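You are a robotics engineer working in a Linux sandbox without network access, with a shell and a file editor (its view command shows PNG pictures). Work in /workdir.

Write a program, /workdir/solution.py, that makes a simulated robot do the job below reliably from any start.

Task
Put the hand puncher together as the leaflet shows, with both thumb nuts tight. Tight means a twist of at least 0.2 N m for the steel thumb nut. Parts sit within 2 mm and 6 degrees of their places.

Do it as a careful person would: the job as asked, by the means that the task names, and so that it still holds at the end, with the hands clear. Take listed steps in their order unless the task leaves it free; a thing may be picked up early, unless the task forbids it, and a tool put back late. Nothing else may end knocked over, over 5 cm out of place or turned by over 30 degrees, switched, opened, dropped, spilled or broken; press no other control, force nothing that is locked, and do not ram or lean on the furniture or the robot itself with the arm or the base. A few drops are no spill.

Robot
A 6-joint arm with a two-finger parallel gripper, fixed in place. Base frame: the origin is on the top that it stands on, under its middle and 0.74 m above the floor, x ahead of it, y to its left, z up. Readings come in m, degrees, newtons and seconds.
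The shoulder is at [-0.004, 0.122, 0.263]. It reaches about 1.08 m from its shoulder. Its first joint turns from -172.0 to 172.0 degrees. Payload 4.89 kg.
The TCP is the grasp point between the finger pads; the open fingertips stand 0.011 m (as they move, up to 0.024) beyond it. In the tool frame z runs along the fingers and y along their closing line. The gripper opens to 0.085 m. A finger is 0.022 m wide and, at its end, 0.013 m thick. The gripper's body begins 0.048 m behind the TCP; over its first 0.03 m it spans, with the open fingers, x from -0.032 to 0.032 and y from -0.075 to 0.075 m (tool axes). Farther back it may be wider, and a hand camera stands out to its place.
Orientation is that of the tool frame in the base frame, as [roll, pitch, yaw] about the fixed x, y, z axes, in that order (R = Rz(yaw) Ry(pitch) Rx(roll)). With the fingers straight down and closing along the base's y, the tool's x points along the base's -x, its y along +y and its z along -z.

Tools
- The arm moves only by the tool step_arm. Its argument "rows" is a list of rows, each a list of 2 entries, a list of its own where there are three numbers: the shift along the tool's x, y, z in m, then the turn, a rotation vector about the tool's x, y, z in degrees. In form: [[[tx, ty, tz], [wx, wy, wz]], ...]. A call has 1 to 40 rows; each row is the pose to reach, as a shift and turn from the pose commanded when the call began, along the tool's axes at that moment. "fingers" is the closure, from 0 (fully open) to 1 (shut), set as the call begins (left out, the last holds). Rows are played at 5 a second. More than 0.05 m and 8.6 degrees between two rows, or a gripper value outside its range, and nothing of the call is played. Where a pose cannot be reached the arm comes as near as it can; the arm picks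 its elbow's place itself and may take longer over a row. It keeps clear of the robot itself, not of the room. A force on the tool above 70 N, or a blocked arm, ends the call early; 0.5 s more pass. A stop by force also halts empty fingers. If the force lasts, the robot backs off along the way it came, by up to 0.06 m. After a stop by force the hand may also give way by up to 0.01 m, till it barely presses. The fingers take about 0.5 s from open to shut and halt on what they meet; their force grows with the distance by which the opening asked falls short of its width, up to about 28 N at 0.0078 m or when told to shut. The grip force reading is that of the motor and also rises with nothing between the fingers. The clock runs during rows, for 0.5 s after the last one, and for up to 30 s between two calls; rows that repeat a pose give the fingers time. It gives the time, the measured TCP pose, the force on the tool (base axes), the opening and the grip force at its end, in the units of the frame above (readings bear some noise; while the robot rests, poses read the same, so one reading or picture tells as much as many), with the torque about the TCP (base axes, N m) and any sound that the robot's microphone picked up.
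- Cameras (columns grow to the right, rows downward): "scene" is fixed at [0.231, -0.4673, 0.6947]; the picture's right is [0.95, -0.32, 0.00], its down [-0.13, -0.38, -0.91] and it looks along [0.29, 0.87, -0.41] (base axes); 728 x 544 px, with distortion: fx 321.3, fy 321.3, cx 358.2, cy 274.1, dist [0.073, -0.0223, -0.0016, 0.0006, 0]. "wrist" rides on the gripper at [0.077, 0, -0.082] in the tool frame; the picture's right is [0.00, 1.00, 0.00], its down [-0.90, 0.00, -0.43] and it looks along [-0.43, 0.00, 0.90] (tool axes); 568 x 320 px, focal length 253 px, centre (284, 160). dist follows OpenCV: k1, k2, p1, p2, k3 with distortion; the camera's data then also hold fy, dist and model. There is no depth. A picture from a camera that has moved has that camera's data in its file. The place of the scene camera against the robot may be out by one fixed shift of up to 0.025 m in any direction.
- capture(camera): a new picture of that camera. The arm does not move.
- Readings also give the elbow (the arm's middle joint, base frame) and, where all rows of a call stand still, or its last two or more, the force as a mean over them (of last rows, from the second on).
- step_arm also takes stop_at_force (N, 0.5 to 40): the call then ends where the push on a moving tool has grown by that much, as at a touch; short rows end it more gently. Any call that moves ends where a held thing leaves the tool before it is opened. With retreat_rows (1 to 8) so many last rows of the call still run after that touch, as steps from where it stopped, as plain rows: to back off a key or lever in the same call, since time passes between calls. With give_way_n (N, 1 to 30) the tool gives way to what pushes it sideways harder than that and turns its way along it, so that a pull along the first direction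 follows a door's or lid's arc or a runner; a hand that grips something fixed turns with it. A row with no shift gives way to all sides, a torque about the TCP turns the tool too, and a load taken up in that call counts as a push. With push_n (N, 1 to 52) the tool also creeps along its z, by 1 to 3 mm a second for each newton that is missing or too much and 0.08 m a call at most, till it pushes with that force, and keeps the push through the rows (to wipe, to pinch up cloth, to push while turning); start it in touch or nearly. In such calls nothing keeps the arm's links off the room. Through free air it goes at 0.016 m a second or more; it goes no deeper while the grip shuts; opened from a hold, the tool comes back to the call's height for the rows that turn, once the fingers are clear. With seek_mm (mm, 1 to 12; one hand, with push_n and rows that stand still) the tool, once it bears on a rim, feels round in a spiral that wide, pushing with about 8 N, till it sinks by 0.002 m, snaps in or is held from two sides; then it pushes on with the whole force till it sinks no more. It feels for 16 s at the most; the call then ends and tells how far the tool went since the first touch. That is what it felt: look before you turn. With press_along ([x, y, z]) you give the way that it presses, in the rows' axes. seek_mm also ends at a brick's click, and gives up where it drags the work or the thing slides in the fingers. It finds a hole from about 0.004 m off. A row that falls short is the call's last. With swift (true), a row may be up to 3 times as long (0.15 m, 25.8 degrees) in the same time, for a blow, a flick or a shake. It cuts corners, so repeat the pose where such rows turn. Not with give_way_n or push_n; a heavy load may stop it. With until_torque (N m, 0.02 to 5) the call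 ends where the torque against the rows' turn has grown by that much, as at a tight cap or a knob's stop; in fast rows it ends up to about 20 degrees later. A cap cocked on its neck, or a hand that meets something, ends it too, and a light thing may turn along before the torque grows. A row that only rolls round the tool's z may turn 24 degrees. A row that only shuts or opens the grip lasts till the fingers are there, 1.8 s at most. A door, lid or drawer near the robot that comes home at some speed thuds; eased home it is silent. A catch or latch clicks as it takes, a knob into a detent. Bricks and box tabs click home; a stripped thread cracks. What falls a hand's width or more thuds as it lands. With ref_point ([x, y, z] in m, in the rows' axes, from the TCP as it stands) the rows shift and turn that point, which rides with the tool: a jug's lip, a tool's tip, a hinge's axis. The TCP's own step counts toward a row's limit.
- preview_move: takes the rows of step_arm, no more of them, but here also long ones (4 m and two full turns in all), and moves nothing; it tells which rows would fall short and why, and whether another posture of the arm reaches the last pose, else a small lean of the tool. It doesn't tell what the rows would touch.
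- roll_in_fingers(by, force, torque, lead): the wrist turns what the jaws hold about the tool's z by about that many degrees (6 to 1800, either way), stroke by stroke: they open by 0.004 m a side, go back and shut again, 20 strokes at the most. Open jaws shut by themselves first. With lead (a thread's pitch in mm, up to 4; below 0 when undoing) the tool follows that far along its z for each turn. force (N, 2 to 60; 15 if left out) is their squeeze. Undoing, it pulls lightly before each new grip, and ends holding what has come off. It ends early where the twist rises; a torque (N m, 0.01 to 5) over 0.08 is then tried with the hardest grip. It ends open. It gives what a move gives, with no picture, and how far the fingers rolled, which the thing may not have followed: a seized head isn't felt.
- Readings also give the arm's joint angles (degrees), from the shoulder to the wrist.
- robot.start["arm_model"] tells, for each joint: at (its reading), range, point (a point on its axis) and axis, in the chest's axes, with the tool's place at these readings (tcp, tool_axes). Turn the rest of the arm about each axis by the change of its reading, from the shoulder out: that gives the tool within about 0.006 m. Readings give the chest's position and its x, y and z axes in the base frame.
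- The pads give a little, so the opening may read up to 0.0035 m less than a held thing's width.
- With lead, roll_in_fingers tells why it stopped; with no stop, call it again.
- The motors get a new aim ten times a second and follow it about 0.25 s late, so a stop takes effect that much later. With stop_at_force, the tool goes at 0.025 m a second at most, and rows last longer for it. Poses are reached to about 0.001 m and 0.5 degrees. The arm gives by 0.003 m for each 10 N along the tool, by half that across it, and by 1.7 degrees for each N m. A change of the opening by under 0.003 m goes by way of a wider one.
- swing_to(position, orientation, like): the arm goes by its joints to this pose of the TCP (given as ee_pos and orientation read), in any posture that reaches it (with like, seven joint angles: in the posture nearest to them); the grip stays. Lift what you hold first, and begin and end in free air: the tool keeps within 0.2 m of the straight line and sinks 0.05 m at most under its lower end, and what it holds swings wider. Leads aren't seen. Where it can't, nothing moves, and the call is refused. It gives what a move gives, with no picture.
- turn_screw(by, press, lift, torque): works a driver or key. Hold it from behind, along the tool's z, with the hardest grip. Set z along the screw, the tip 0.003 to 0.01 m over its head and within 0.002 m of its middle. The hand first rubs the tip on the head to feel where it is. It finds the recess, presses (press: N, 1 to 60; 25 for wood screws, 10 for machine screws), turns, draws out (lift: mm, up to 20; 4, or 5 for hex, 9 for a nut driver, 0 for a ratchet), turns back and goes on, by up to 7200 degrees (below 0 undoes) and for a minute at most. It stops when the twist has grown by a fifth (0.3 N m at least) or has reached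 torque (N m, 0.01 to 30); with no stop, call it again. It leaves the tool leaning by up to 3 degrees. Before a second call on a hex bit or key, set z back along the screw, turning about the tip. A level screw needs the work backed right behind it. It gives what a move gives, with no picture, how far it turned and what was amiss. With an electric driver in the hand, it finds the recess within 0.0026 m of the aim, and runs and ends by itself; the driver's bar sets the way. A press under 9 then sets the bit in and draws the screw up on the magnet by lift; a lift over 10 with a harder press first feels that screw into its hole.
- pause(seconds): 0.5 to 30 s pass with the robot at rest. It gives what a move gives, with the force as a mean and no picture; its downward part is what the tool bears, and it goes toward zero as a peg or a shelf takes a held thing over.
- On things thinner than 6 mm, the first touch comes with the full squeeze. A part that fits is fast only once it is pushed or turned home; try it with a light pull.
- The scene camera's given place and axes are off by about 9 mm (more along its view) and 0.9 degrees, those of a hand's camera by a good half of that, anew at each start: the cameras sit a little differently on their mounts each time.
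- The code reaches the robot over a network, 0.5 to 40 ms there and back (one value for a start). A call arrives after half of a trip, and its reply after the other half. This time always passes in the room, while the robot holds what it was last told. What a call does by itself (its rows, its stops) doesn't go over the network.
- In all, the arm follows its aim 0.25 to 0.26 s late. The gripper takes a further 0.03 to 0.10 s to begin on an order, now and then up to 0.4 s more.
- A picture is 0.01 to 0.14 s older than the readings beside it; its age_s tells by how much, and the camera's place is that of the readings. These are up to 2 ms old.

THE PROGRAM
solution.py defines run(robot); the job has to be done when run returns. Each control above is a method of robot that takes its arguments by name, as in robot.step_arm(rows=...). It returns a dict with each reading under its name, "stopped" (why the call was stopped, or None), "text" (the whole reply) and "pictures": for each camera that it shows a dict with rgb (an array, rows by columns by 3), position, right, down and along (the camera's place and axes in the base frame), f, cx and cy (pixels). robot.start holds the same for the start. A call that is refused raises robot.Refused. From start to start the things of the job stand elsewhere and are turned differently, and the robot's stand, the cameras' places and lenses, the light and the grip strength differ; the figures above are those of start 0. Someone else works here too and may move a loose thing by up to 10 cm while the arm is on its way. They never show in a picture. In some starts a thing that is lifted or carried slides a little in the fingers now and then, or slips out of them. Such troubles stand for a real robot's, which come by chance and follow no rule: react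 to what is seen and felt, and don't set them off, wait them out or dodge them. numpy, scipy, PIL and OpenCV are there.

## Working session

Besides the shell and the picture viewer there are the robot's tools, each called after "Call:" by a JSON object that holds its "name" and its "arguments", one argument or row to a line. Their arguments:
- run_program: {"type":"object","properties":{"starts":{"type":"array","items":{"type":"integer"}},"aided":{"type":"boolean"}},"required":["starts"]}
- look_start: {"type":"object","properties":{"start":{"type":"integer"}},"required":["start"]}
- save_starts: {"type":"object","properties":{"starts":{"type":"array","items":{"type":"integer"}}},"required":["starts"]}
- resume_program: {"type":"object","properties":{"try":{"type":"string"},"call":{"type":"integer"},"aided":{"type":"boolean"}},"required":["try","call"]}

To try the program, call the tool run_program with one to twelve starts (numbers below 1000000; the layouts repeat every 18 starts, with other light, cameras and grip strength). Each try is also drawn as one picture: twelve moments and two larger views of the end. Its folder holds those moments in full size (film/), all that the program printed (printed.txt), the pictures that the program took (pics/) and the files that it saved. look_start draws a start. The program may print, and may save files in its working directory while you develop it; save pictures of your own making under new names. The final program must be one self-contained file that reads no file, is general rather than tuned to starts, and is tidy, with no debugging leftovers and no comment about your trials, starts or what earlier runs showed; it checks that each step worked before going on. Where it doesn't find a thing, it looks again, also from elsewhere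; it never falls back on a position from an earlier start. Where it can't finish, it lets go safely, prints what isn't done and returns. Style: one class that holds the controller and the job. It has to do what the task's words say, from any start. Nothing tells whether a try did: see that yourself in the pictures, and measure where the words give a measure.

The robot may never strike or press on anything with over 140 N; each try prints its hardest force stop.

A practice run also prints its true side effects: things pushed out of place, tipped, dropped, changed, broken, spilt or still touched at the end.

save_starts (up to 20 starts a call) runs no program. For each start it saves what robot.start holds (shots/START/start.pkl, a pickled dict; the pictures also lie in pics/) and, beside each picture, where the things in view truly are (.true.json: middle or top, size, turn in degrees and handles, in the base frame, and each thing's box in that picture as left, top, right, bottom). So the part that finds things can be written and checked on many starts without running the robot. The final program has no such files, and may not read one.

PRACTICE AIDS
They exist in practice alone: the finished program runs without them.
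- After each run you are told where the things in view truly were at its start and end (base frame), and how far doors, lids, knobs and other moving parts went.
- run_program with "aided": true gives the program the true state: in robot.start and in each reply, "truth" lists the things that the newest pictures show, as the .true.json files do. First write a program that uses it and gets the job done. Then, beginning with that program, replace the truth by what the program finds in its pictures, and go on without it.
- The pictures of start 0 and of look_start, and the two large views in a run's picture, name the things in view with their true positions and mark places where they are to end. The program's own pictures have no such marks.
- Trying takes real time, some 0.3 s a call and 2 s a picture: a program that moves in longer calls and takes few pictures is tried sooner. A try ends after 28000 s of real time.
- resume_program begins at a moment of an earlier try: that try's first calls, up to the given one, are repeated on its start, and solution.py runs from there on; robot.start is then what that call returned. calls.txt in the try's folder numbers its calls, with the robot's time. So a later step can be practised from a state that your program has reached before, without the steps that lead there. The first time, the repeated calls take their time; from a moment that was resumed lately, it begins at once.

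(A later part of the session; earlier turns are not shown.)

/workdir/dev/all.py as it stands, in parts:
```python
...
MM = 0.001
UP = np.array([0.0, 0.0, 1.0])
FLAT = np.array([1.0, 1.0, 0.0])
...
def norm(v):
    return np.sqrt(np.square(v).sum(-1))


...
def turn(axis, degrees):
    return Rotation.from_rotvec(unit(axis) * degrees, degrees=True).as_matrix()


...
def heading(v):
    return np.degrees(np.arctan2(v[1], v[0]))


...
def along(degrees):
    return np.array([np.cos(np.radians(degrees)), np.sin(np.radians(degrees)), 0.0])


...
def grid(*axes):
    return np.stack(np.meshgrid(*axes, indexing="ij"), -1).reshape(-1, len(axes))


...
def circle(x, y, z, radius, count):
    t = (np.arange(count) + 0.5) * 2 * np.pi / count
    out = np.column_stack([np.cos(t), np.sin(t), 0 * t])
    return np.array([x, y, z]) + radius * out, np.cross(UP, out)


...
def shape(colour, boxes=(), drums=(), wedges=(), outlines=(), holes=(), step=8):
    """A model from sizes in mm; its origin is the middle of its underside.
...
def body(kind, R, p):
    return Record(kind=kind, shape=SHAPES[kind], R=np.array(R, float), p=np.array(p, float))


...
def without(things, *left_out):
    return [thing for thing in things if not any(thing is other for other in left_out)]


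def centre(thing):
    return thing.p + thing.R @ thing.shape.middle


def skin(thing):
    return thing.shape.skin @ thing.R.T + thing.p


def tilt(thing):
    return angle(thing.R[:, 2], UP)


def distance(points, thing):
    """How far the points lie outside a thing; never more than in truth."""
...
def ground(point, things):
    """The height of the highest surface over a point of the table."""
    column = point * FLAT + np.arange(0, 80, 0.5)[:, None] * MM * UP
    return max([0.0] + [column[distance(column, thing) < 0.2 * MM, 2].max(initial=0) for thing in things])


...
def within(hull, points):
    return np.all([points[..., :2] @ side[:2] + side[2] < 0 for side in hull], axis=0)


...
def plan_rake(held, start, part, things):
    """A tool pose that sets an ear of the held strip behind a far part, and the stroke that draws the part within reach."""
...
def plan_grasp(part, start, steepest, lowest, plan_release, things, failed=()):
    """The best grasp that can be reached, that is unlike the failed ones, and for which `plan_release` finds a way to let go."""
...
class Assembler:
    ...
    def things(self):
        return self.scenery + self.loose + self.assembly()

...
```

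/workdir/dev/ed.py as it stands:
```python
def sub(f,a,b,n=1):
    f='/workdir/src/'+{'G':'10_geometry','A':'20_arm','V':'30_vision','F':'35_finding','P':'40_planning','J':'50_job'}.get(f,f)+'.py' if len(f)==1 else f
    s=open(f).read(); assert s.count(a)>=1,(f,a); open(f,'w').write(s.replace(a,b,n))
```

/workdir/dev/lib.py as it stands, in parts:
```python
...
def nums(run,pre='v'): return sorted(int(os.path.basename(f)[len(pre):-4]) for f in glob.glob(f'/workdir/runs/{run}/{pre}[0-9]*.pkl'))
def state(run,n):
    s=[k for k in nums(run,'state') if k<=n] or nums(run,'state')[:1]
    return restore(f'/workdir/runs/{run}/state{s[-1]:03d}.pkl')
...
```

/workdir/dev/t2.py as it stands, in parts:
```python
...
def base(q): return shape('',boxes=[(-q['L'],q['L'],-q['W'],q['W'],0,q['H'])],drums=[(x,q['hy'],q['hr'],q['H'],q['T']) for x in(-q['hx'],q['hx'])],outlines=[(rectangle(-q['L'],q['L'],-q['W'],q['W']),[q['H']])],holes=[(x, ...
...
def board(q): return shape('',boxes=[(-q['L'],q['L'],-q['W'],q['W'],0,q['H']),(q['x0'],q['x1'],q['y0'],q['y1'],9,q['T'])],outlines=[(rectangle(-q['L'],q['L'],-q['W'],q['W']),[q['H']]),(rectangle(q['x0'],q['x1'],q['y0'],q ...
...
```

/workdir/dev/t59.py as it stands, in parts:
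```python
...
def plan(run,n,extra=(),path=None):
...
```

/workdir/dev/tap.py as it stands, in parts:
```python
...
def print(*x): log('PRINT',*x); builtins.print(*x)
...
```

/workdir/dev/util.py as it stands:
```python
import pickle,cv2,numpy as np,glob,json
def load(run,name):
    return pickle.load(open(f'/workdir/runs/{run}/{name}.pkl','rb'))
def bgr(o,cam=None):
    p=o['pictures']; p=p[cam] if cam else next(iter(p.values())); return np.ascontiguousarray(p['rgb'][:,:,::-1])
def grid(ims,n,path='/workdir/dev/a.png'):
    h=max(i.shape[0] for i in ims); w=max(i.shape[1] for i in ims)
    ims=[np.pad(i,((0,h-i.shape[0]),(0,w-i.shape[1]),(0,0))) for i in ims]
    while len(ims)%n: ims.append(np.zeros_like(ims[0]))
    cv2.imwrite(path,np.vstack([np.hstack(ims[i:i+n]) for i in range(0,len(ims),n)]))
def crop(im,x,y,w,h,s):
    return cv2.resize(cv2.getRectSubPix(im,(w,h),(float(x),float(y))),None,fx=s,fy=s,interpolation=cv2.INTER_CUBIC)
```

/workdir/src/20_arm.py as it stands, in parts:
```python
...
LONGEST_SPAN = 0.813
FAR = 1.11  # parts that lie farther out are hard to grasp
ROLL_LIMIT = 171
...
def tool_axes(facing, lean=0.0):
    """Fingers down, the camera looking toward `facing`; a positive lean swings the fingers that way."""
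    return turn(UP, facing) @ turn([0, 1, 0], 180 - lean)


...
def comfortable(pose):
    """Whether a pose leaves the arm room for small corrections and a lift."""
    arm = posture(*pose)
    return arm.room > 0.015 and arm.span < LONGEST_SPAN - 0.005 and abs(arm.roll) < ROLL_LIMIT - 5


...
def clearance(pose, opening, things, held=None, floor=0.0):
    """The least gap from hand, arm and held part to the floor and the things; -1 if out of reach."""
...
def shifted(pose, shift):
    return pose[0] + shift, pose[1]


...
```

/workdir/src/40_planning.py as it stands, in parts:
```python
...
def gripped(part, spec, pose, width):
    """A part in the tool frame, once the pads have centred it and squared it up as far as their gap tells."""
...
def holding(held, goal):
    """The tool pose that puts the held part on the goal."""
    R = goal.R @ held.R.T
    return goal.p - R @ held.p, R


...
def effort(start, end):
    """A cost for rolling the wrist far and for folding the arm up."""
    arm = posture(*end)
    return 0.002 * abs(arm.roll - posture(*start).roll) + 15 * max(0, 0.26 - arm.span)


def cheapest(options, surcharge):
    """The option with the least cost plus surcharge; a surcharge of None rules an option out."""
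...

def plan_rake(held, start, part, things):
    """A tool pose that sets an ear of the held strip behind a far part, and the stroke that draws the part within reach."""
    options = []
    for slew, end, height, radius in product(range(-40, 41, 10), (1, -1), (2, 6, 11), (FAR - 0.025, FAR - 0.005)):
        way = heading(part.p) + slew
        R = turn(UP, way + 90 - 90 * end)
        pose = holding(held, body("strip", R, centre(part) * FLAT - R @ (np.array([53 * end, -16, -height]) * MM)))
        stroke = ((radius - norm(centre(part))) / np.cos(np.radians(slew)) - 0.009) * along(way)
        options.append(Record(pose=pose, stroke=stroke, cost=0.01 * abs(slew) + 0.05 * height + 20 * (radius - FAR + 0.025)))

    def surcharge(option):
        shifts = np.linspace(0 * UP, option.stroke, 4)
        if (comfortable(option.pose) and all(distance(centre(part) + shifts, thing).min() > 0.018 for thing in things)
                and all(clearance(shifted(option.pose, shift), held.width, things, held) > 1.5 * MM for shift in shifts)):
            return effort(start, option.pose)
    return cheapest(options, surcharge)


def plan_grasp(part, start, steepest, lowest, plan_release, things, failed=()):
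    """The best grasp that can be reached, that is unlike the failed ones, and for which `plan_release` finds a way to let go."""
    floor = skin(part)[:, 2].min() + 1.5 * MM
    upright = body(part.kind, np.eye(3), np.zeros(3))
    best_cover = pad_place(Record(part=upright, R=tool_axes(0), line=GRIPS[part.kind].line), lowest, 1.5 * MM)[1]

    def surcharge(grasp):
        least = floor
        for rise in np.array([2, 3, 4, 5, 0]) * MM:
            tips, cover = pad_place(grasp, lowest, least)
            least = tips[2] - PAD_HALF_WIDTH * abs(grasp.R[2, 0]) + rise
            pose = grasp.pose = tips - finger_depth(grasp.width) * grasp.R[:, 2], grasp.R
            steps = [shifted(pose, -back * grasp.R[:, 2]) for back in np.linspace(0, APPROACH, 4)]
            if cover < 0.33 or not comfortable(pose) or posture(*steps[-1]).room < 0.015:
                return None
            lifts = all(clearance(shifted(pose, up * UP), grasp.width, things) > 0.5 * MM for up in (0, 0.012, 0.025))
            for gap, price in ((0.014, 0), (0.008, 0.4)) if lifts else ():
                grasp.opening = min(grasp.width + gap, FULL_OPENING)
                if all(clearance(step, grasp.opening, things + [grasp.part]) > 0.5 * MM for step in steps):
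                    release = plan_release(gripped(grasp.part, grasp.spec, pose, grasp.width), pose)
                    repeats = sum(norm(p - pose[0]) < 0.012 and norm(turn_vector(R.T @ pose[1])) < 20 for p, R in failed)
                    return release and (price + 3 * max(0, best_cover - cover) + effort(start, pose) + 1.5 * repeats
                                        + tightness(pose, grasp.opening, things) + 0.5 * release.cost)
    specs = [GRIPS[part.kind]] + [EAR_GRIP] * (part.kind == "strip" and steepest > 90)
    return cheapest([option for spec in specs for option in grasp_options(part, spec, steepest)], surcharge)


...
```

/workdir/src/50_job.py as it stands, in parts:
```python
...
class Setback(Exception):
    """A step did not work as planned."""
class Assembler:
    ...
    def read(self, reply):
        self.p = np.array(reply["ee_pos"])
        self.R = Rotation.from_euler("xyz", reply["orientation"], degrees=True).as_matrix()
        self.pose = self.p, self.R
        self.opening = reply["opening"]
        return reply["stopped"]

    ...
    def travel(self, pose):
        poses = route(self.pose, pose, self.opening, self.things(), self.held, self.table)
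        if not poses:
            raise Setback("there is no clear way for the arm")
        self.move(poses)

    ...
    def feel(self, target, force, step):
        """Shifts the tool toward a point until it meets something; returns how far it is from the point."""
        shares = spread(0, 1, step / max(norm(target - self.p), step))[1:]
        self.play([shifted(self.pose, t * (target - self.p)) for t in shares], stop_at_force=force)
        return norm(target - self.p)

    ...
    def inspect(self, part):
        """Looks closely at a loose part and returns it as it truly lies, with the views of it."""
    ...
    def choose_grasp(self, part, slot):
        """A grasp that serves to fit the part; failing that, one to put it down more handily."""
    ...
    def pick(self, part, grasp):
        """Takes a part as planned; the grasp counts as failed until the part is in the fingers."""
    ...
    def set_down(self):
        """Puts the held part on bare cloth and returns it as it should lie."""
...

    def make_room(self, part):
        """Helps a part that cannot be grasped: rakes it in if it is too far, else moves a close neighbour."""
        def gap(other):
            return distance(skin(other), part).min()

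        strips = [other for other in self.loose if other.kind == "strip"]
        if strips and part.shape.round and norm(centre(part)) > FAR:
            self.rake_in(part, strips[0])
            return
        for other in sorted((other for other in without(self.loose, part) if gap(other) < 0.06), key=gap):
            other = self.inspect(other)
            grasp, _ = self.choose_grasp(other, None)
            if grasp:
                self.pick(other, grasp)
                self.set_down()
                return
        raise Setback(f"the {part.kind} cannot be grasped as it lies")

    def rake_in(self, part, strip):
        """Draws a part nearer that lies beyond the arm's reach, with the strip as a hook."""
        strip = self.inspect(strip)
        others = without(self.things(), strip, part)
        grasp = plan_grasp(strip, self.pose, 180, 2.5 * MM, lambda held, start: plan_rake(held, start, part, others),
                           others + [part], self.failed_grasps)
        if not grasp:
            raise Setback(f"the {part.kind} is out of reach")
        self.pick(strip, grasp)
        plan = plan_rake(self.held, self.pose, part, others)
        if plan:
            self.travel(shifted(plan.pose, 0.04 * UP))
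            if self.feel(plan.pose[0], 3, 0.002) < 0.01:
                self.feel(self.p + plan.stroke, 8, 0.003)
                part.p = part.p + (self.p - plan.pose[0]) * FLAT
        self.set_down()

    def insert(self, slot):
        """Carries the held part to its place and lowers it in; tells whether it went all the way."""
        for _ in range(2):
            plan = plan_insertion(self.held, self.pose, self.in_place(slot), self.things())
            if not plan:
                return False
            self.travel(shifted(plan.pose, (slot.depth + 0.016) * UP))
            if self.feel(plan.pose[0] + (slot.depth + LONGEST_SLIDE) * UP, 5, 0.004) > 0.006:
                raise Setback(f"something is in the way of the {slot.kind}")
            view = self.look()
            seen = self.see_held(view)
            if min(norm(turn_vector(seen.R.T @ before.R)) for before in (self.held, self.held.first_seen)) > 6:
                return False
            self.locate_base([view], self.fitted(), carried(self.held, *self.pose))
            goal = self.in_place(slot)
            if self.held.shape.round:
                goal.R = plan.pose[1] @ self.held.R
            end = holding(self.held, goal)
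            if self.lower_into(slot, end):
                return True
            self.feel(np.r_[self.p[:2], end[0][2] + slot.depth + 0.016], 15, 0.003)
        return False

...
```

```bash
cd /workdir; cat dev/t58.py dev/lib.py dev/ed.py dev/tap.py dev/sum.py
```

```text
from lib import *
run='031_start135'; n=220
a=state(run,n); part=[t for t in a.loose if t.kind=='die'][0]
print(part.p,norm(part.p),[(t.kind,round(distance(skin(part),t).min(),3)) for t in a.things() if t is not part])
v=loadv(run,[k for k in nums(run) if k<=n][-1],a.mount_error,a.cloth)
a.pose=(v.tool_p,v.tool_R)
print(a.choose_grasp(part,None))
for way in range(-80,10,15):
  for lean in (30,45,60):
    R=tool_axes(way,lean); pose=(centre(part)+.008*UP-.012*R[:,2],R); A=posture(*pose)
    print(way,lean,'span %.3f'%A.span,blame(pose,.036,without(a.things(),part)) if A.possible else '')
w=loadv(run,[k for k in nums(run) if k<=n-20][-1],a.mount_error,a.cloth)
cv2.imwrite('a.png',np.vstack([draw(v,a.things(),s=1.5)]))
import glob,pickle,sys,os
sys.path.insert(0,'/workdir/dev')
from util import *
exec(compile(''.join(open(f).read() for f in sorted(glob.glob('/workdir/src/*.py'))),'/workdir/dev/all.py','exec'))
open('/workdir/dev/all.py','w').write(''.join(open(f).read() for f in sorted(glob.glob('/workdir/src/*.py'))))
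from util import grid as tile
exec('def grid(*axes):\n    return np.stack(np.meshgrid(*axes, indexing="ij"), -1).reshape(-1, len(axes))')
np.set_printoptions(precision=3, suppress=True, linewidth=170)
STARTS=[0,1,2,3,4,5,7,9,10,11,14,16]
NAMES={'hand punch base':'base','stop strip':'strip','guide bar':'bar','punch die':'die','rubber spring':'spring','punch pin':'pin','steel thumb nut':'nut','punch parts board':'board','leaflet':'leaflet'}
def dataset(s,run='007'):
    V={};T={}
    for f in sorted(glob.glob(f'/workdir/runs/{run}_start{s}/*.pkl')):
        n=os.path.basename(f)[:-4]; o=pickle.load(open(f,'rb'))
        for t in o.get('truth',[]):
            if t['name'] in NAMES: T[(t['name'],tuple(np.round(t['centre'],2)))]=t
        if 'wrist' in o['pictures']:
            st=o['state']; v=prepare(o['pictures']['wrist'],st['opening'],np.array(st['ee_pos']),Rotation.from_euler('xyz',st['orientation'],degrees=True).as_matrix()); v.name=n; mount(v,np.zeros(6),12); V[n]=v
    B=[]
    for t in T.values():
        k=NAMES[t['name']]
        if k in SHAPES: b=centred(k,turn(UP,t['yaw']),np.array(t['centre'])); b.tilt=t['tilt']; b.t=t; B.append(b)
    return V,B
def draw(v,things,s=2,around=None,size=(120,120),mask=False,occl=True):
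    im=cv2.resize(np.ascontiguousarray(v.rgb[:,:,::-1]),None,fx=s,fy=s,interpolation=cv2.INTER_CUBIC)
    if mask:
        c,_=cv2.findContours(cv2.resize(v.free,None,fx=s,fy=s,interpolation=0),cv2.RETR_LIST,cv2.CHAIN_APPROX_NONE); cv2.drawContours(im,c,-1,(255,255,0),1)
    for t in things:
        for a in seen_edges(v,t,[o for o in things if o is not t] if occl else [])[1]: cv2.circle(im,tuple((((a+.5)*s-.5)*16).astype(int)),14,(0,255,0),-1,cv2.LINE_AA,4)
    if around is not None:
        u=(project(v,around)+.5)*s; im=cv2.getRectSubPix(im,(int(size[0]*s),int(size[1]*s)),(float(round(u[0]))+.5,float(round(u[1]))+.5))
    return im
class Fake:
    Refused=KeyError
    start=dict(ee_pos=[.6,0,.15],orientation=[180,0,180],opening=.085,stopped=None)
def restore(path):
    a=Assembler(Fake()); d=pickle.load(open(path,'rb')); vars(a).update(d)
    a.board=[t for t in a.scenery if t.kind=='board'][0]
    for t in a.loose+a.scenery+a.slots+[a.base]: t.shape=SHAPES[t.kind]
    return a
def blame(pose,opening,things,held=None):
    return ' '.join('%s %.1f'%(n,1000*c) for n,c in [('table',clearance(pose,opening,[],held))]+[(t.kind,clearance(pose,opening,[t],held,-1)) for t in things] if c<.004)
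def loadv(run,n,err=None,cloth=None):
    o=pickle.load(open(f'/workdir/runs/{run}/v{n:03d}.pkl','rb')); st=o['state']
    v=prepare(o['pictures']['wrist'],st['opening'],np.array(st['ee_pos']),Rotation.from_euler('xyz',st['orientation'],degrees=True).as_matrix())
    v.n=n; v.truth=[t for t in o.get('truth',[]) if t['name'] in NAMES]
    mount(v,np.zeros(6) if err is None else err,12 if err is None else 4)
    if cloth is not None: classify(v,cloth)
    return v
def nums(run,pre='v'): return sorted(int(os.path.basename(f)[len(pre):-4]) for f in glob.glob(f'/workdir/runs/{run}/{pre}[0-9]*.pkl'))
def state(run,n):
    s=[k for k in nums(run,'state') if k<=n] or nums(run,'state')[:1]
    return restore(f'/workdir/runs/{run}/state{s[-1]:03d}.pkl')
def truthof(v,kind): return [centred(kind,turn(UP,t['yaw']),np.array(t['centre'])) for t in v.truth if NAMES[t['name']]==kind]
def sub(f,a,b,n=1):
    f='/workdir/src/'+{'G':'10_geometry','A':'20_arm','V':'30_vision','F':'35_finding','P':'40_planning','J':'50_job'}.get(f,f)+'.py' if len(f)==1 else f
    s=open(f).read(); assert s.count(a)>=1,(f,a); open(f,'w').write(s.replace(a,b,n))


# ================================================================ development wrapper
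import pickle, time, traceback, builtins
np.set_printoptions(precision=2, suppress=True, linewidth=200)
NAMES={'hand punch base':'base','stop strip':'strip','guide bar':'bar','punch die':'die','rubber spring':'spring','punch pin':'pin','steel thumb nut':'nut','punch parts board':'board','leaflet':'leaflet'}
LOG=open('log.txt','w')
class Tap:
    def __init__(s,r): s.r=r; s.start=r.start; s.Refused=r.Refused; s.n=0; s.state=r.start; s.truth=[]; s.T=[]
    def __getattr__(s,name):
        def f(**kw):
            o=getattr(s.r,name)(**kw); s.n+=1
            if name=='capture':
                pickle.dump(dict(o,state={k:v for k,v in s.state.items() if k!='pictures'}),open('v%03d.pkl'%s.n,'wb'))
                s.truth=[t for t in o.get('truth',[]) if t['name'] in NAMES]
                s.T=[t for t in s.T if not any(u['name']==t['name'] and norm(np.array(u['centre'])-t['centre'])<.015 for u in s.truth)]+s.truth
            elif 'ee_pos' in o:
                s.state=o
                if name!='step_arm' or 'push_n' in kw or (o['stopped'] and 'stop_at_force' not in kw):
                    log('   ',name,'seek' if 'push_n' in kw else '',str(o['stopped'])[:70],o.get('fingers rolled',''),np.array(o['ft_force']))
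                snd=[l[:90] for l in o['text'].split('\n') if l.strip() and not l.startswith(('time_s','ee_pos','orient','ft_force','wrist_t','opening','grip_f','joint','elbow','chest','stopped','fingers rolled','mean','ft_','truth','the twist','strokes','the tool went','stops so far'))]
                if snd: log('    SOUND',snd)
            return o
        return f
def log(*x): builtins.print('#%d %.0fs'%(TAP.n,TAP.state['time_s']),*x,file=LOG,flush=True)
def print(*x): log('PRINT',*x); builtins.print(*x)
def versus(t,fresh=False):
    if t is None: return 'None'
    c=[u for u in (TAP.truth if fresh else TAP.T) if NAMES[u['name']]==t.kind]; s='%s%s t%.0f'%(t.kind,' %.2f'%t.score if hasattr(t,'score') else '',tilt(t))
    if not c: return s+' at %s'%(centre(t)*1000)
    u=min(c,key=lambda u:norm(np.array(u['centre'])-centre(t))); d=(centre(t)-u['centre'])*1000
    return '%s%s/%d d[%.1f %.1f %.1f]%s'%('!!' if norm(d)>5 or abs(tilt(t)-u['tilt'])>6 else '',s,u['tilt'],*d,'' if t.shape.round else ' y%.1f'%wrap(heading(t.R[:,0])-u['yaw']))
def hook(name,after):
    old=getattr(Assembler,name)
    def new(self,*a,**k):
        t=time.process_time(); r=old(self,*a,**k)
        try: log(name,after(self,r,*a,**k),'cpu%.0f'%(time.process_time()-t))
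        except Exception: log(name,traceback.format_exc())
        return r
    setattr(Assembler,name,new)
_support=support; LAST=[]
def support(g,v,o,**k):
    r=_support(g,v,o,**k); LAST[:]=[r,g]; return r
def snapshot(s,name):
    pickle.dump({k:([Record(**{a:b for a,b in vars(t).items() if a not in('views','shape','first_seen','terms')}) for t in v] if isinstance(v,list) else v) for k,v in vars(s).items() if k not in('robot','held','failed_grasps') and (k!='table' or name=='state')},open('%s%03d.pkl'%(name,TAP.n),'wb')); return ''
hook('overview',lambda s,r:', '.join(versus(t) for t in [s.base]+s.scenery[:2]))
hook('calibrate_camera',lambda s,r,v:'%s %s %s'%(s.mount_error[:3]*1000,np.degrees(s.mount_error[3:]),versus(s.base)))
hook('survey',lambda s,r,*a:snapshot(s,'state')+', '.join(versus(t) for t in s.scenery[:2]+s.loose))
hook('inspect',lambda s,r,p:snapshot(s,'state')+versus(r)+' r%.2f'%norm(r.p))
hook('choose_grasp',lambda s,r,*a:r[0] and 'direct %s lean %.0f slant %.0f open %.0f cost %.2f'%(r[1],angle(r[0].R[:,2],-UP),angle(r[0].R[:,2],-r[0].part.R[:,2]),r[0].opening*1000,r[0].cost))
hook('pick',lambda s,r,p,g:'support %.2f open %.1f'%(LAST[0],s.opening*1000))
hook('see_held',lambda s,r,v:'%s %s model: %s open %.1f'%(departure(r,s.held)[:3]*1000,np.degrees(departure(r,s.held)[3:]),versus(carried(s.held,*s.pose),True),s.opening*1000))
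hook('locate_base',lambda s,r,*a:'support %.2f %s'%(LAST[0],versus(s.base)))
hook('seated',lambda s,r,sl,v:'%s | support %.2f colour %.2f %s off %s'%(r and 'ok',LAST[0],colour_shares(LAST[1][0],clues(sl.kind,v,None,[]))[0],versus(LAST[1][0]),(LAST[1][0].p-s.in_place(sl).p)*1000))
hook('lower_into',lambda s,r,sl,e:'%s %s'%(r,(s.p-e[0])*1000))
hook('set_down',lambda s,r:'at %s tilt %.0f low %.1f'%(r.p*1000,tilt(r),skin(r)[:,2].min()*1000))
_feel=Assembler.feel
def feel(self,target,force,step):
    r=_feel(self,target,force,step)
    if force==6 and r>.0025: log('    blocked %.1f'%(r*1000),TAP.state['stopped'] and TAP.state['stopped'][:60],np.array(TAP.state['ft_force']))
    return r
Assembler.feel=feel
def run(robot):
    global TAP
    TAP=Tap(robot)
    try: Assembler(TAP).run()
    except Exception: log(traceback.format_exc()); raise
_route=route
def route(start,end,opening,things,held,table):
    r=_route(start,end,opening,things,held,table)
    if held: log('    route',r and ' '.join('%.0f'%(1000*skin(carried(held,*q))[:,2].min()) for q in r[::3]))
    return r
import re,sys,glob,numpy as np,collections
S=collections.defaultdict(list)
for f in sorted(glob.glob(f'/workdir/runs/{sys.argv[1]}_start*/log.txt')):
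    s=f.split('start')[1].split('/')[0]
    for l in open(f):
        l=l.strip(); n=l.split()[0] if l else ''
        if 'Traceback' in l or 'Error' in l: print(s,l[:150])
        if 'PRINT' in l and 'assembled' not in l or 'choose_grasp None' in l or 'SOUND' in l: print(s,l[:130])
        for step in ('survey','inspect','calibrate_camera'):
            if f' {step} ' in l:
                for m in re.finditer(r'(!!)?(\w+) ?([\d.]+)? t(\d+)/(\d+) d\[(.*?)\]',l):
                    e=np.linalg.norm(np.array(m[6].split(),float)); sc=float(m[3] or 1); S[step,m[2]].append((sc,e))
                    if m[2]!='leaflet' and (m[1] or e>2.5 or sc<.6) or e>10: print(s,n,step,m[0])
        m=re.search(r'seated (\w+) \| support ([\d.]+) colour ([\d.]+) (!!)?(\w+)',l)
        if m and (m[1]=='ok' and (m[4] or float(m[2])<.66 or float(m[3])<.35) or m[1]=='None' and (not m[4] or float(m[2])>.45 and float(m[3])>.1)): print(s,l[:140])
        if 'lower_into False' in l: print(s,l[:100])
        m=re.search(r'pick support ([\d.]+)',l)
        if m and (float(m[1])<.45 or '!!' in l): print(s,l[:120])
        m=re.search(r'locate_base support ([\d.]+) .* d\[(.*?)\]',l)
        if m and (float(m[1])<.5 or np.linalg.norm(np.array(m[2].split(),float))>2): print(s,l[:120])
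if len(sys.argv)>2:
    for k,v in sorted(S.items()): v=np.array(v); print(k,len(v),'score min %.2f med %.2f err med %.1f max %.1f'%(v[:,0].min(),np.median(v[:,0]),np.median(v[:,1]),v[:,1].max()))
```

```bash
cd /workdir/dev; python3 t58.py; grep -n "" ../runs/031_start135/log.txt | sed -n 1,40p | cut -c1-220
```

```text
[ 0.856 -0.689  0.   ] 1.0984057245781673 [('board', np.float64(0.041)), ('leaflet', np.float64(0.104)), ('clutter', np.float64(0.41)), ('strip', np.float64(0.068)), ('bar', np.float64(0.569)), ('spring', np.float64(0.429)), ('spring', np.float64(0.355)), ('pin', np.float64(0.512)), ('pin', np.float64(0.306)), ('nut', np.float64(0.519)), ('nut', np.float64(0.396)), ('base', np.float64(0.486)), ('die', np.float64(0.562))]
(None, False)
-80 30 span 0.860 
-80 45 span 0.842 
-80 60 span 0.846 
-65 30 span 0.844 
-65 45 span 0.820 
-65 60 span 0.819 
-50 30 span 0.834 
-50 45 span 0.806 table 1.0 board -3.2 leaflet -6.6
-50 60 span 0.802 table -28.4 board -44.0 leaflet -40.0 strip -10.8 pin -27.3
-35 30 span 0.832 
-35 45 span 0.803 table 1.0 board -3.2 leaflet -42.8
-35 60 span 0.798 table -28.4 board -38.9 leaflet -85.8 pin -27.6
-20 30 span 0.838 
-20 45 span 0.810 table 1.0 leaflet -74.2
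-20 60 span 0.808 table -28.4 board 1.6 leaflet -126.1 clutter 3.1 pin -8.2
-5 30 span 0.852 
-5 45 span 0.827 
-5 60 span 0.827 
1:#8 11s overview base t0/0 d[2.3 3.4 -0.1] y1.0, board 0.77 t0 at [ 781.3  -473.65   20.5 ], leaflet 0.84 t0 at [ 541.31 -653.34  132.5 ] cpu1
2:#16 30s calibrate_camera [ -2.     0.55 -11.79] [ 0.01 -0.32  0.24] base t0/0 d[0.4 -0.5 -0.1] y0.3 cpu0
3:#31 50s survey board 0.80 t0/0 d[-0.0 -0.2 -0.5] y0.1, !!leaflet 0.86 t0/0 d[0.2 -5.3 -0.5] y0.1, strip 0.91 t0/0 d[0.5 -0.2 -0.5] y0.0, bar 0.78 t12/12 d[-0.6 -0.4 0.8] y-0.1, spring 0.88 t0/0 d[0.4 -0.9 0.0], spring 
4:#35 87s inspect die 0.77 t87/90 d[-0.8 -1.1 -0.3] r1.09 cpu1
5:#35 87s choose_grasp direct False lean 42 slant 51 open 36 cost 3.81 cpu0
6:#43 103s see_held [ 0.47 -0.03  1.04] [-0.01  4.01 -0.01] model: die t93/90 d[-0.2 0.3 -0.3] open 21.7 cpu0
7:#43 103s pick support 0.59 open 21.7 cpu0
8:#43 103s     route 2 21 31 26 21 22 21 29 28 30 32 12 12 10
9:#48 118s set_down at [ 655.31 -294.93    0.52] tilt 1 low 1.2 cpu0
10:#53 128s inspect !!die 0.64 t0/90 d[-282.2 269.0 -2.5] r0.72 cpu1
11:#53 128s choose_grasp direct True lean 0 slant 0 open 36 cost 0.01 cpu0
12:#61 141s see_held [-0.17  0.11 -0.34] [ 0.02  2.25 -0.  ] model: !!die t0/180 d[0.1 0.0 -0.5] open 21.7 cpu0
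13:#61 141s pick support 0.75 open 21.7 cpu0
14:#61 141s     route 3 12 14 30 31 55 71
15:#64 149s see_held [-0.59  0.06 -0.22] [ 0.01  2.15 -0.  ] model: !!die t0/180 d[-0.3 0.2 0.0] open 21.7 cpu0
16:#64 149s locate_base support 0.91 base t0/0 d[0.5 0.2 -0.1] y0.1 cpu0
17:#67 156s lower_into True [ 0.17  0.14 -0.49] cpu0
18:#74 166s locate_base support 0.93 base t0/0 d[0.4 -0.3 -0.1] y0.3 cpu0
19:#74 166s seated ok | support 0.89 colour 0.63 !!die t0/180 d[0.6 -0.4 -0.6] off [ 0.21  0.27 -0.53] cpu0
20:#78 172s inspect die 0.73 t0/0 d[0.1 0.0 -0.5] r1.08 cpu1
21:#78 172s choose_grasp direct False lean 39 slant 39 open 36 cost 1.61 cpu1
22:#84 185s PRINT Setback: the die is not between the fingers.
23:#93 201s overview base t0/0 d[0.5 -0.4 -0.1] y0.5, board 0.79 t0/0 d[0.0 -0.2 -0.5] y0.3, leaflet 0.82 t0/0 d[-0.0 -4.4 -0.5] y-0.0 cpu1
24:#97 209s locate_base support 0.92 base t0/0 d[0.2 -0.6 -0.1] y0.3 cpu0
25:#97 209s seated None | support 0.54 colour 0.00 !!die t0/180 d[-20.0 64.2 -3.8] off [-1.02  0.01 -3.71] cpu0
26:#101 214s locate_base support 0.94 base t0/0 d[0.3 -0.5 -0.1] y0.4 cpu0
27:#101 214s seated ok | support 0.87 colour 0.75 !!die t0/180 d[0.3 -0.5 -0.2] off [ 0.05  0.38 -0.16] cpu0
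28:#129 249s survey board 0.82 t0/0 d[-0.2 -0.2 -0.5] y0.1, leaflet 0.79 t0/0 d[-0.3 -4.5 -0.5] y0.1, strip 0.90 t0/0 d[0.4 -0.2 -0.5] y0.1, bar 0.80 t12/12 d[-0.6 -0.0 0.9] y-0.1, spring 0.88 t0/0 d[0.2 -0.9 0.0], sprin
29:#133 284s inspect die 0.71 t0/0 d[-0.0 0.1 -0.5] r1.10 cpu1
30:#133 284s choose_grasp None cpu1
31:#139 292s inspect bar 0.83 t12/12 d[-0.5 0.4 0.8] y0.0 r0.94 cpu1
32:#139 292s choose_grasp direct False lean 1 slant 12 open 72 cost 2.11 cpu4
33:#147 313s see_held [0.53 0.08 2.29] [-0.09  0.54  0.15] model: !!bar t1/12 d[0.1 -0.2 0.7] y0.0 open 59.6 cpu0
34:#147 313s pick support 0.82 open 59.6 cpu0
35:#147 313s     route 12 60 113 160 166 166 166 167 167 167 167 167 167 167 167 167 167 133 81 36
36:#152 333s set_down at [ 365.89 -320.43    6.26] tilt 0 low 6.2 cpu0
37:#157 346s inspect die 0.84 t0/0 d[0.0 0.0 -0.5] r1.10 cpu1
38:#157 346s choose_grasp None cpu1
39:#157 346s PRINT Setback: the die cannot be grasped as it lies.
40:#165 362s overview base t0/0 d[0.6 -0.5 -0.1] y0.4, board 0.82 t0/0 d[-0.2 -0.5 -0.5] y0.1, !!leaflet 0.84 t0/0 d[0.5 -5.2 -0.5] y0.1 cpu1
```

View /workdir/dev/a.png

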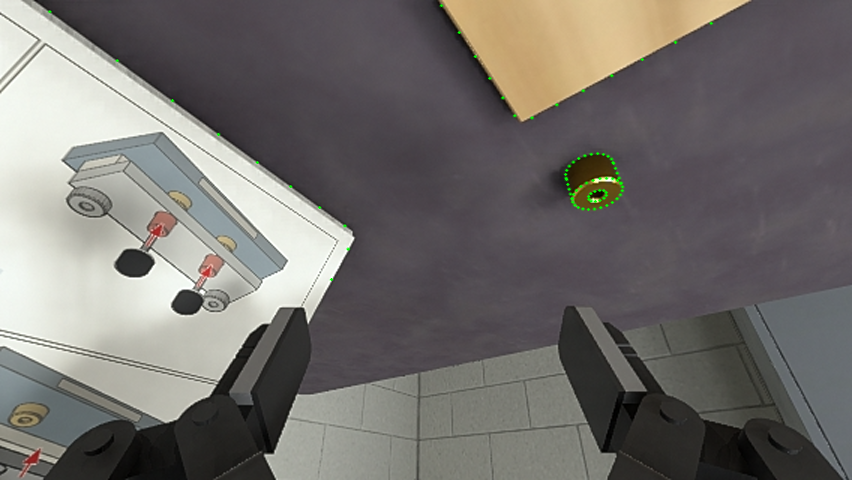

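```bash
cd /workdir/dev; cat t59.py; cat t61.py; ls ../runs | tail -30; ls ../runs/031_start135 | head -30
```

```text
from lib import *
def plan(run,n,extra=(),path=None):
    a=state(run,n); S=700; im=np.full((620,760,3),255,np.uint8)
    c0=a.board.p*.5+a.base.p*.5
    def px(p): return np.int32(np.column_stack([380+(p[...,0].ravel()-c0[0])*S,310-(p[...,1].ravel()-c0[1])*S]))
    for q in px(a.table.cells): cv2.circle(im,tuple(q.tolist()),2,(215,205,215),-1)
    col=dict(base=(200,80,0),board=(90,170,220),leaflet=(160,160,160),clutter=(200,200,200),strip=(120,120,120),bar=(60,60,60),die=(0,160,200),nut=(128,128,128),spring=(0,0,220),pin=(0,0,0))
    for t in a.things():
        for h in t.shape.hulls: cv2.polylines(im,[cv2.convexHull(px(h@t.R.T+t.p))],True,col[t.kind],1)
    if path is not None: cv2.polylines(im,[px(q) for q in path],False,(0,160,0),1)
    return im
if __name__=='__main__':
    cv2.imwrite('a.png',np.hstack([plan('031_start137',34),plan('031_start135',220)]))
from lib import *
import time,t59
def sim(run,n,kinds):
    a=state(run,n); a.pose=(np.array([.6,-.1,.2]),tool_axes(0)); out=[]
    for kind in kinds:
        for slot in [s for s in a.slots if s.kind==kind]:
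            part=sorted((p for p in a.loose if p.kind==kind),key=lambda p:norm(p.p-a.base.p))[0]
            if kind in('strip','bar'): a.loose=without(a.loose,part); slot.filled=True; continue
            g,direct=a.choose_grasp(part,slot); a.loose=without(a.loose,part)
            if g:
                held=gripped(g.part,g.spec,g.pose,g.width); th=a.things()
                if direct: end=shifted(plan_insertion(held,g.pose,a.in_place(slot),th).pose,(slot.depth+.016)*UP)
                else:
                    for sl in STANCES[kind]:
                        pl=a.way_down(sl,th)(held,g.pose)
                        if pl: break
                    end=shifted(pl.pose,SKIM*UP)
                t=time.time(); r=route(g.pose,end,g.width,th,held,a.table); t=time.time()-t
                h=np.array([skin(carried(held,*q))[:,2].min() for q in r]); c=[clearance(q,g.width,th,held) for q in r[5:-2]]
                st=max(norm(q[0]-p[0]) for p,q in zip(r,r[1:]))
                print(run[-3:],kind,'D' if direct else 'i','%.1fs'%t,'n%d risk %.1f minc %.0f st %.0f|'%(len(r),((h/.05)**2).sum(),1000*min(c),1000*st),' '.join('%.0f'%(1000*x) for x in h[::3]))
                out.append(np.array([centre(carried(held,*q)) for q in r]))
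            slot.filled=True
    return out
if __name__=='__main__':
    ims=[]
    for run in sys.argv[1:]:
        n=nums(run,'state')[0]
        ims.append(t59.plan(run,n,path=sim(run,n,['die','strip','bar','nut','spring','pin'])))
    cv2.imwrite('a.png',np.hstack(ims[:2]))
029_start120
029_start121
029_start122
029_start123
029_start124
029_start125
029_start126
029_start127
030_start0
030_start10
031_start128
031_start129
031_start130
031_start131
031_start132
031_start133
031_start134
031_start135
031_start136
031_start137
031_start138
031_start139
032_start0
032_start12
032_start2
032_start3
032_start4
032_start7
032_start8
032_start9
calls.txt
film
film.png
log.txt
pics
printed.txt
solution.py
state031.pkl
state035.pkl
state053.pkl
state078.pkl
state129.pkl
state133.pkl
state139.pkl
state157.pkl
state216.pkl
state220.pkl
state295.pkl
state299.pkl
state372.pkl
state376.pkl
state449.pkl
state453.pkl
state526.pkl
state530.pkl
v004.pkl
v006.pkl
v008.pkl
v010.pkl
v012.pkl
```

```bash
cd /workdir/dev; cat > /tmp/e.py <<'E'
from ed import sub
sub('P','straight = lanes.argmax() // 2','straight = len(lanes) // 2')
E
PYTHONPATH=. python3 /tmp/e.py
cat > t62.py <<'E'
from lib import *
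import time,t59
run='031_start135'; n=220
a=state(run,n); part=[t for t in a.loose if t.kind=='die'][0]
a.pose=(np.array([.7,-.4,.2]),tool_axes(-40))
strip=[t for t in a.loose if t.kind=='strip'][0]
others=without(a.things(),strip,part)
t=time.time()
g=plan_grasp(strip,a.pose,180,2.5*MM,lambda held,start: plan_rake(held,start,part,others),others+[part])
print(g and g.cost,time.time()-t)
# distribution of the parts' radii at the first survey over all layouts
import collections
seen={}
for d in sorted(glob.glob('/workdir/runs/0[23][189]_start*')):
    r=os.path.basename(d); s=int(r.split('start')[1])%18
    if s in seen or not nums(r,'state'): continue
    b=state(r,nums(r,'state')[0]); seen[s]=r
    print(s,r,'board r%.2f h%.0f'%(norm(b.board.p),heading(b.board.p)),' '.join('%s%.2f%s'%(t.kind[:2],norm(centre(t)*FLAT),'' if tilt(t)%179<3 else 't') for t in b.loose))
cv2.imwrite('a.png',np.hstack([t59.plan('031_start135',31),t59.plan('031_start135',220)]))
E
python3 t62.py
```

```text
1.3545936385792818 2.306673765182495
16 021_start70 board r0.99 h-29 st1.03 ba1.08 sp0.76 di0.88 sp0.91 pi0.77 nu0.91t nu0.79 pi0.87 di0.91
3 021_start75 board r0.89 h1 st0.93 ba0.97 sp0.65 di0.93 sp0.75 nu0.64 pi0.64 nu0.78 di1.11 pi0.92
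5 021_start77 board r0.83 h1 st1.05t ba0.94t sp0.84 di0.97 nu0.80 di0.81 sp0.87 nu0.91 pi0.64 pi0.78
6 021_start78 board r0.91 h2 st0.95 ba0.96 sp0.73 sp0.62 di0.92 pi0.78 pi0.71 nu0.87 nu0.64 di1.11
7 021_start79 board r0.90 h2 st1.00 ba0.94 di0.74t sp0.61 sp0.91 pi0.54 pi0.66 nu0.72 di1.11 nu0.84
8 021_start80 board r0.89 h1 st0.93 ba0.93 sp0.69 sp0.67 nu0.54 di0.83 nu0.72 di1.06 pi0.72 pi0.94
9 021_start81 board r0.91 h-32 st0.95 ba0.94t sp0.67 sp0.75 pi0.57 di1.08 pi0.77 di1.09t nu0.80 nu0.56
10 021_start82 board r0.87 h-43 st0.91 ba0.93t sp0.98 sp0.96 nu0.61 pi0.80 di0.85 di0.80 nu1.08 pi0.91
14 028_start104 board r0.90 h7 st1.08t ba0.93 sp1.08 sp0.60 di0.76 pi0.64 pi0.84 nu0.83 nu0.92 di0.74t
15 028_start105 board r0.89 h4 st1.10t ba0.93 sp0.70 sp0.72 di0.82 pi0.53 di0.98 nu0.70 nu0.81 pi0.93
17 028_start107 board r0.90 h7 st1.09t ba0.93 sp0.85 sp0.82 nu0.67 di0.62 di0.90 pi0.96 nu0.69 pi0.75
0 028_start108 board r0.90 h6 st0.94 ba0.97 sp0.68 sp0.59 di1.10 nu0.63 di0.80 nu0.69 pi0.98 pi0.86t
1 028_start109 board r0.84 h1 st1.00t ba0.94t sp0.79 di0.79 sp0.63 pi0.53 nu0.80 nu0.68 di0.88 pi0.65t
2 028_start110 board r0.91 h-32 st1.08t ba0.94 sp0.73 sp0.96 di0.97 di0.72 nu0.67 pi0.71 pi1.05 nu0.74
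4 028_start112 board r0.84 h-0 st0.88 ba0.99 sp1.03 di0.79 sp0.80 nu0.81 nu0.64 pi0.65 di0.69 pi0.79
11 029_start119 board r0.90 h-38 st0.94 ba0.93 sp0.72 sp0.83 pi0.65 di0.74t pi0.92 di0.83 nu1.08 nu1.08t
12 029_start120 board r0.90 h-38 st0.94 ba0.93 sp0.73 sp0.71 di1.08 nu0.80 nu0.58 pi0.71 pi0.73 di1.08t
13 029_start121 board r0.89 h2 st0.93 ba0.95 sp0.65 sp0.71 di0.86 nu0.68 nu0.66 di1.11 pi0.77 pi0.98
```

```bash
cd /workdir/dev; cat > /tmp/e.py <<'E'
from ed import sub
s=open('/workdir/src/40_planning.py').read()
old=s[s.index('def plan_rake('):s.index('def plan_grasp(')]
sub('P',old,'''def handy(spot, things):
    """Whether the outstretched arm can get its fingers round a small part on a spot of the table."""
    for slew, lean in product((0, -12, 12, -24, 24), (42, 37, 32, 25)):
        R = tool_axes(heading(spot) + slew, lean)
        pose = spot + 0.009 * UP - 0.012 * R[:, 2], R
        if comfortable(pose) and clearance(pose, 0.036, things) > MM:
            return True
    return False


def rake_strokes(part, things):
    """The shifts along the table that bring a far part, past all things, to a spot where it can be grasped."""
    strokes = []
    for slew in range(-60, 61, 10):
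        way = -along(heading(part.p) + slew)
        for length in np.arange(0.02, 0.15, 0.01):
            if min(distance(centre(part) + length * way, thing) for thing in things) < 0.018:
                break
            if handy(centre(part) * FLAT + length * way, things):
                strokes.append(Record(way=way, length=length, cost=0.01 * abs(slew) + 5 * length))
    return strokes


def plan_rake(held, start, part, strokes, things):
    """A tool pose that sets an ear of the held strip behind a far part, and one of the strokes to draw it in with."""
    options = []
    for stroke, end, height in product(strokes, (1, -1), (2, 6, 11)):
        R = turn(UP, heading(-end * stroke.way))
        pose = holding(held, body("strip", R, centre(part) * FLAT - R @ (np.array([53 * end, -16, -height]) * MM)))
        outward = max(norm(centre(part) + stroke.length * stroke.way) - FAR, 0)
        options.append(Record(pose=pose, shift=(stroke.length + 0.009) * stroke.way, cost=stroke.cost + 0.05 * height + 20 * outward))

    def surcharge(option):
        if comfortable(option.pose) and all(clearance(shifted(option.pose, shift), held.width, things, held) > 1.5 * MM
                                            for shift in np.linspace(0 * UP, option.shift, 4)):
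            return effort(start, option.pose)
    return cheapest(options, surcharge)


''')
sub('A','FAR = 1.11  # parts that lie farther out are hard to grasp','FAR = 1.06  # parts that lie farther out are hard to grasp')
s=open('/workdir/src/50_job.py').read()
old=s[s.index('    def make_room('):s.index('    def insert(')]
sub('J',old,'''    def make_room(self, part):
        """Helps a part that cannot be grasped: rakes it in if it lies far out, else moves a close neighbour."""
        def gap(other):
            return distance(skin(other), part).min()

        strips = [other for other in self.loose if other.kind == "strip"]
        if strips and part.shape.round and norm(centre(part)) > FAR and self.rake_in(part, strips[0]):
            return
        for other in sorted((other for other in without(self.loose, part) if gap(other) < 0.06), key=gap):
            if self.move_aside(other):
                return
        raise Setback(f"the {part.kind} cannot be grasped as it lies")

    def move_aside(self, part):
        """Puts a part on a roomy spot of the cloth; tells whether it could be grasped."""
        part = self.inspect(part)
        grasp, _ = self.choose_grasp(part, None)
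        if grasp:
            self.pick(part, grasp)
            self.set_down()
        return bool(grasp)

    def rake_in(self, part, strip):
        """Draws a far part nearer, with the strip as a hook; tells whether there was a way to try."""
        others = without(self.things(), strip, part)
        strokes = rake_strokes(part, others)
        if not strokes:
            return False
        strip = self.inspect(strip)
        grasp = plan_grasp(strip, self.pose, 180, 2.5 * MM, lambda held, start: plan_rake(held, start, part, strokes, others),
                           others + [part], self.failed_grasps)
        if not grasp:
            return False
        self.pick(strip, grasp)
        plan = plan_rake(self.held, self.pose, part, strokes, others)
        if plan:
            self.travel(shifted(plan.pose, 0.04 * UP))
            if self.feel(plan.pose[0], 3, 0.002) < 0.01:
                self.feel(self.p + plan.shift, 8, 0.003)
                part.p = part.p + (self.p - plan.pose[0]) * FLAT
        self.set_down()
        return True

''')
E
PYTHONPATH=. python3 /tmp/e.py
cat > t63.py <<'E'
from lib import *
import time,t59
def cover(run,step=.03):
    n=nums(run,'state')[0]; a=state(run,n); a.pose=(np.array([.7,-.2,.2]),tool_axes(-20))
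    far=max((t for t in a.loose if t.kind=='die'),key=lambda t:norm(t.p)); rest=without(a.loose,far)
    strip=[t for t in a.loose if t.kind=='strip'][0]
    im=t59.plan(run,n); c0=a.board.p*.5+a.base.p*.5
    cnt=Counter()
    for d in grid(np.arange(-.09,.1,step),np.arange(-.09,.1,step),[0.]):
        if not .04<norm(d)<.101: continue
        p=centre(far)*FLAT+d; a.loose=rest
        if norm(p)<1.04 or not within(a.table.hull,p) or a.table.to_rim(p)[0]<.012 and ground(p,a.things())==0: continue
        part=body('die',np.eye(3),p+ground(p,[a.board])*UP)
        if min(distance(skin(part)+MM*UP,t).min() for t in a.things())<0: continue
        a.loose=rest+[part]; t=time.time()
        if a.choose_grasp(part,None)[0]: r='G'
        else:
            others=without(a.things(),strip,part); strokes=rake_strokes(part,others)
            if not strokes: r='nostroke'
            else:
                got=[]
                g=plan_grasp(strip,a.pose,180,2.5*MM,lambda held,start: plan_rake(held,start,part,strokes,others),others+[part])
                if g:
                    pl=plan_rake(gripped(g.part,g.spec,g.pose,g.width),g.pose,part,strokes,others)
                    e=body('die',np.eye(3),part.p+pl.shift*(1-.009/norm(pl.shift))); a.loose=without(rest,strip)+[e]
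                    r='R' if a.choose_grasp(e,None)[0] else 'Rbad'
                else: r='noplan'
        cnt[r]+=1; print(run,p*1000,'r%.2f'%norm(p),r,'%.0fs'%(time.time()-t),flush=True) if r not in 'GR' or time.time()-t>20 else 0
        cv2.circle(im,(int(380+(p[0]-c0[0])*700),int(310-(p[1]-c0[1])*700)),4,dict(G=(0,200,0),R=(255,100,0),Rbad=(255,0,255),nostroke=(0,0,255),noplan=(0,140,255))[r],-1)
    print(run,cnt); cv2.imwrite('c_%s.png'%run,im)
for run in sys.argv[1:]: cover(run)
E
(timeout 550 python3 t63.py 031_start135 028_start108 > /tmp/a.txt 2>&1 & timeout 550 python3 t63.py 029_start120 029_start121 > /tmp/b.txt 2>&1; wait); cat /tmp/a.txt /tmp/b.txt
```

```text
031_start135 [ 904.67  -622.126    0.   ] r1.10 nostroke 1s
031_start135 [ 934.67  -652.126    0.   ] r1.14 nostroke 1s
031_start135 [ 934.67  -622.126    0.   ] r1.12 nostroke 1s
031_start135 [ 964.67  -652.126    0.   ] r1.16 nostroke 1s
031_start135 [ 964.67  -622.126    0.   ] r1.15 nostroke 1s
031_start135 [ 994.67  -622.126    0.   ] r1.17 nostroke 1s
031_start135 [ 994.67  -592.126    0.   ] r1.16 nostroke 1s
031_start135 [ 994.67  -562.126    0.   ] r1.14 nostroke 1s
031_start135 [ 994.67  -532.126    0.   ] r1.13 nostroke 1s
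031_start135 [ 994.67  -502.126    0.   ] r1.11 nostroke 2s
031_start135 [1024.67  -592.126    0.   ] r1.18 nostroke 1s
031_start135 [1024.67  -562.126    0.   ] r1.17 nostroke 1s
031_start135 [1024.67  -532.126    0.   ] r1.15 nostroke 1s
031_start135 Counter({'nostroke': 13, 'G': 4})
028_start108 [1121.275   29.784    0.   ] r1.12 nostroke 1s
028_start108 [1121.275   59.784    0.   ] r1.12 nostroke 1s
028_start108 [1121.275   89.784    0.   ] r1.12 nostroke 1s
028_start108 [1121.275  149.784    0.   ] r1.13 nostroke 1s
028_start108 [1121.275  179.784    0.   ] r1.14 nostroke 1s
028_start108 [1121.275  209.784    0.   ] r1.14 nostroke 2s
028_start108 [1151.275   59.784    0.   ] r1.15 nostroke 1s
028_start108 [1151.275   89.784    0.   ] r1.15 nostroke 1s
028_start108 [1151.275  119.784    0.   ] r1.16 nostroke 1s
028_start108 [1151.275  149.784    0.   ] r1.16 nostroke 1s
028_start108 [1151.275  179.784    0.   ] r1.17 nostroke 1s
028_start108 [1181.275   89.784    0.   ] r1.18 nostroke 1s
028_start108 [1181.275  119.784    0.   ] r1.19 nostroke 1s
028_start108 [1181.275  149.784    0.   ] r1.19 nostroke 1s
028_start108 Counter({'nostroke': 14, 'G': 8})
029_start120 [ 777.077 -801.021    0.   ] r1.12 nostroke 2s
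029_start120 [ 777.077 -771.021    0.   ] r1.09 nostroke 2s
029_start120 [ 807.077 -801.021    0.   ] r1.14 nostroke 2s
029_start120 [ 807.077 -771.021    0.   ] r1.12 nostroke 2s
029_start120 [ 837.077 -801.021    0.   ] r1.16 nostroke 1s
029_start120 [ 837.077 -771.021    0.   ] r1.14 nostroke 1s
029_start120 [ 867.077 -771.021    0.   ] r1.16 nostroke 1s
029_start120 [ 867.077 -741.021    0.   ] r1.14 nostroke 1s
029_start120 [ 867.077 -711.021    0.   ] r1.12 nostroke 1s
029_start120 [ 897.077 -741.021    0.   ] r1.16 nostroke 1s
029_start120 [ 897.077 -711.021    0.   ] r1.14 nostroke 1s
029_start120 [ 897.077 -681.021    0.   ] r1.13 nostroke 1s
029_start120 Counter({'nostroke': 12, 'G': 6})
029_start121 [1132.802   26.197    0.   ] r1.13 nostroke 2s
029_start121 [1132.802   56.197    0.   ] r1.13 nostroke 2s
029_start121 [1132.802   86.197    0.   ] r1.14 nostroke 2s
029_start121 [1132.802  146.197    0.   ] r1.14 nostroke 2s
029_start121 [1162.802   56.197    0.   ] r1.16 nostroke 2s
029_start121 [1162.802   86.197    0.   ] r1.17 nostroke 2s
029_start121 [1162.802  116.197    0.   ] r1.17 nostroke 2s
029_start121 [1162.802  146.197    0.   ] r1.17 nostroke 2s
029_start121 [1192.802   86.197    0.   ] r1.20 nostroke 1s
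029_start121 [1192.802  116.197    0.   ] r1.20 nostroke 1s
029_start121 [1192.802  146.197    0.   ] r1.20 nostroke 1s
029_start121 Counter({'nostroke': 11, 'G': 8})
```

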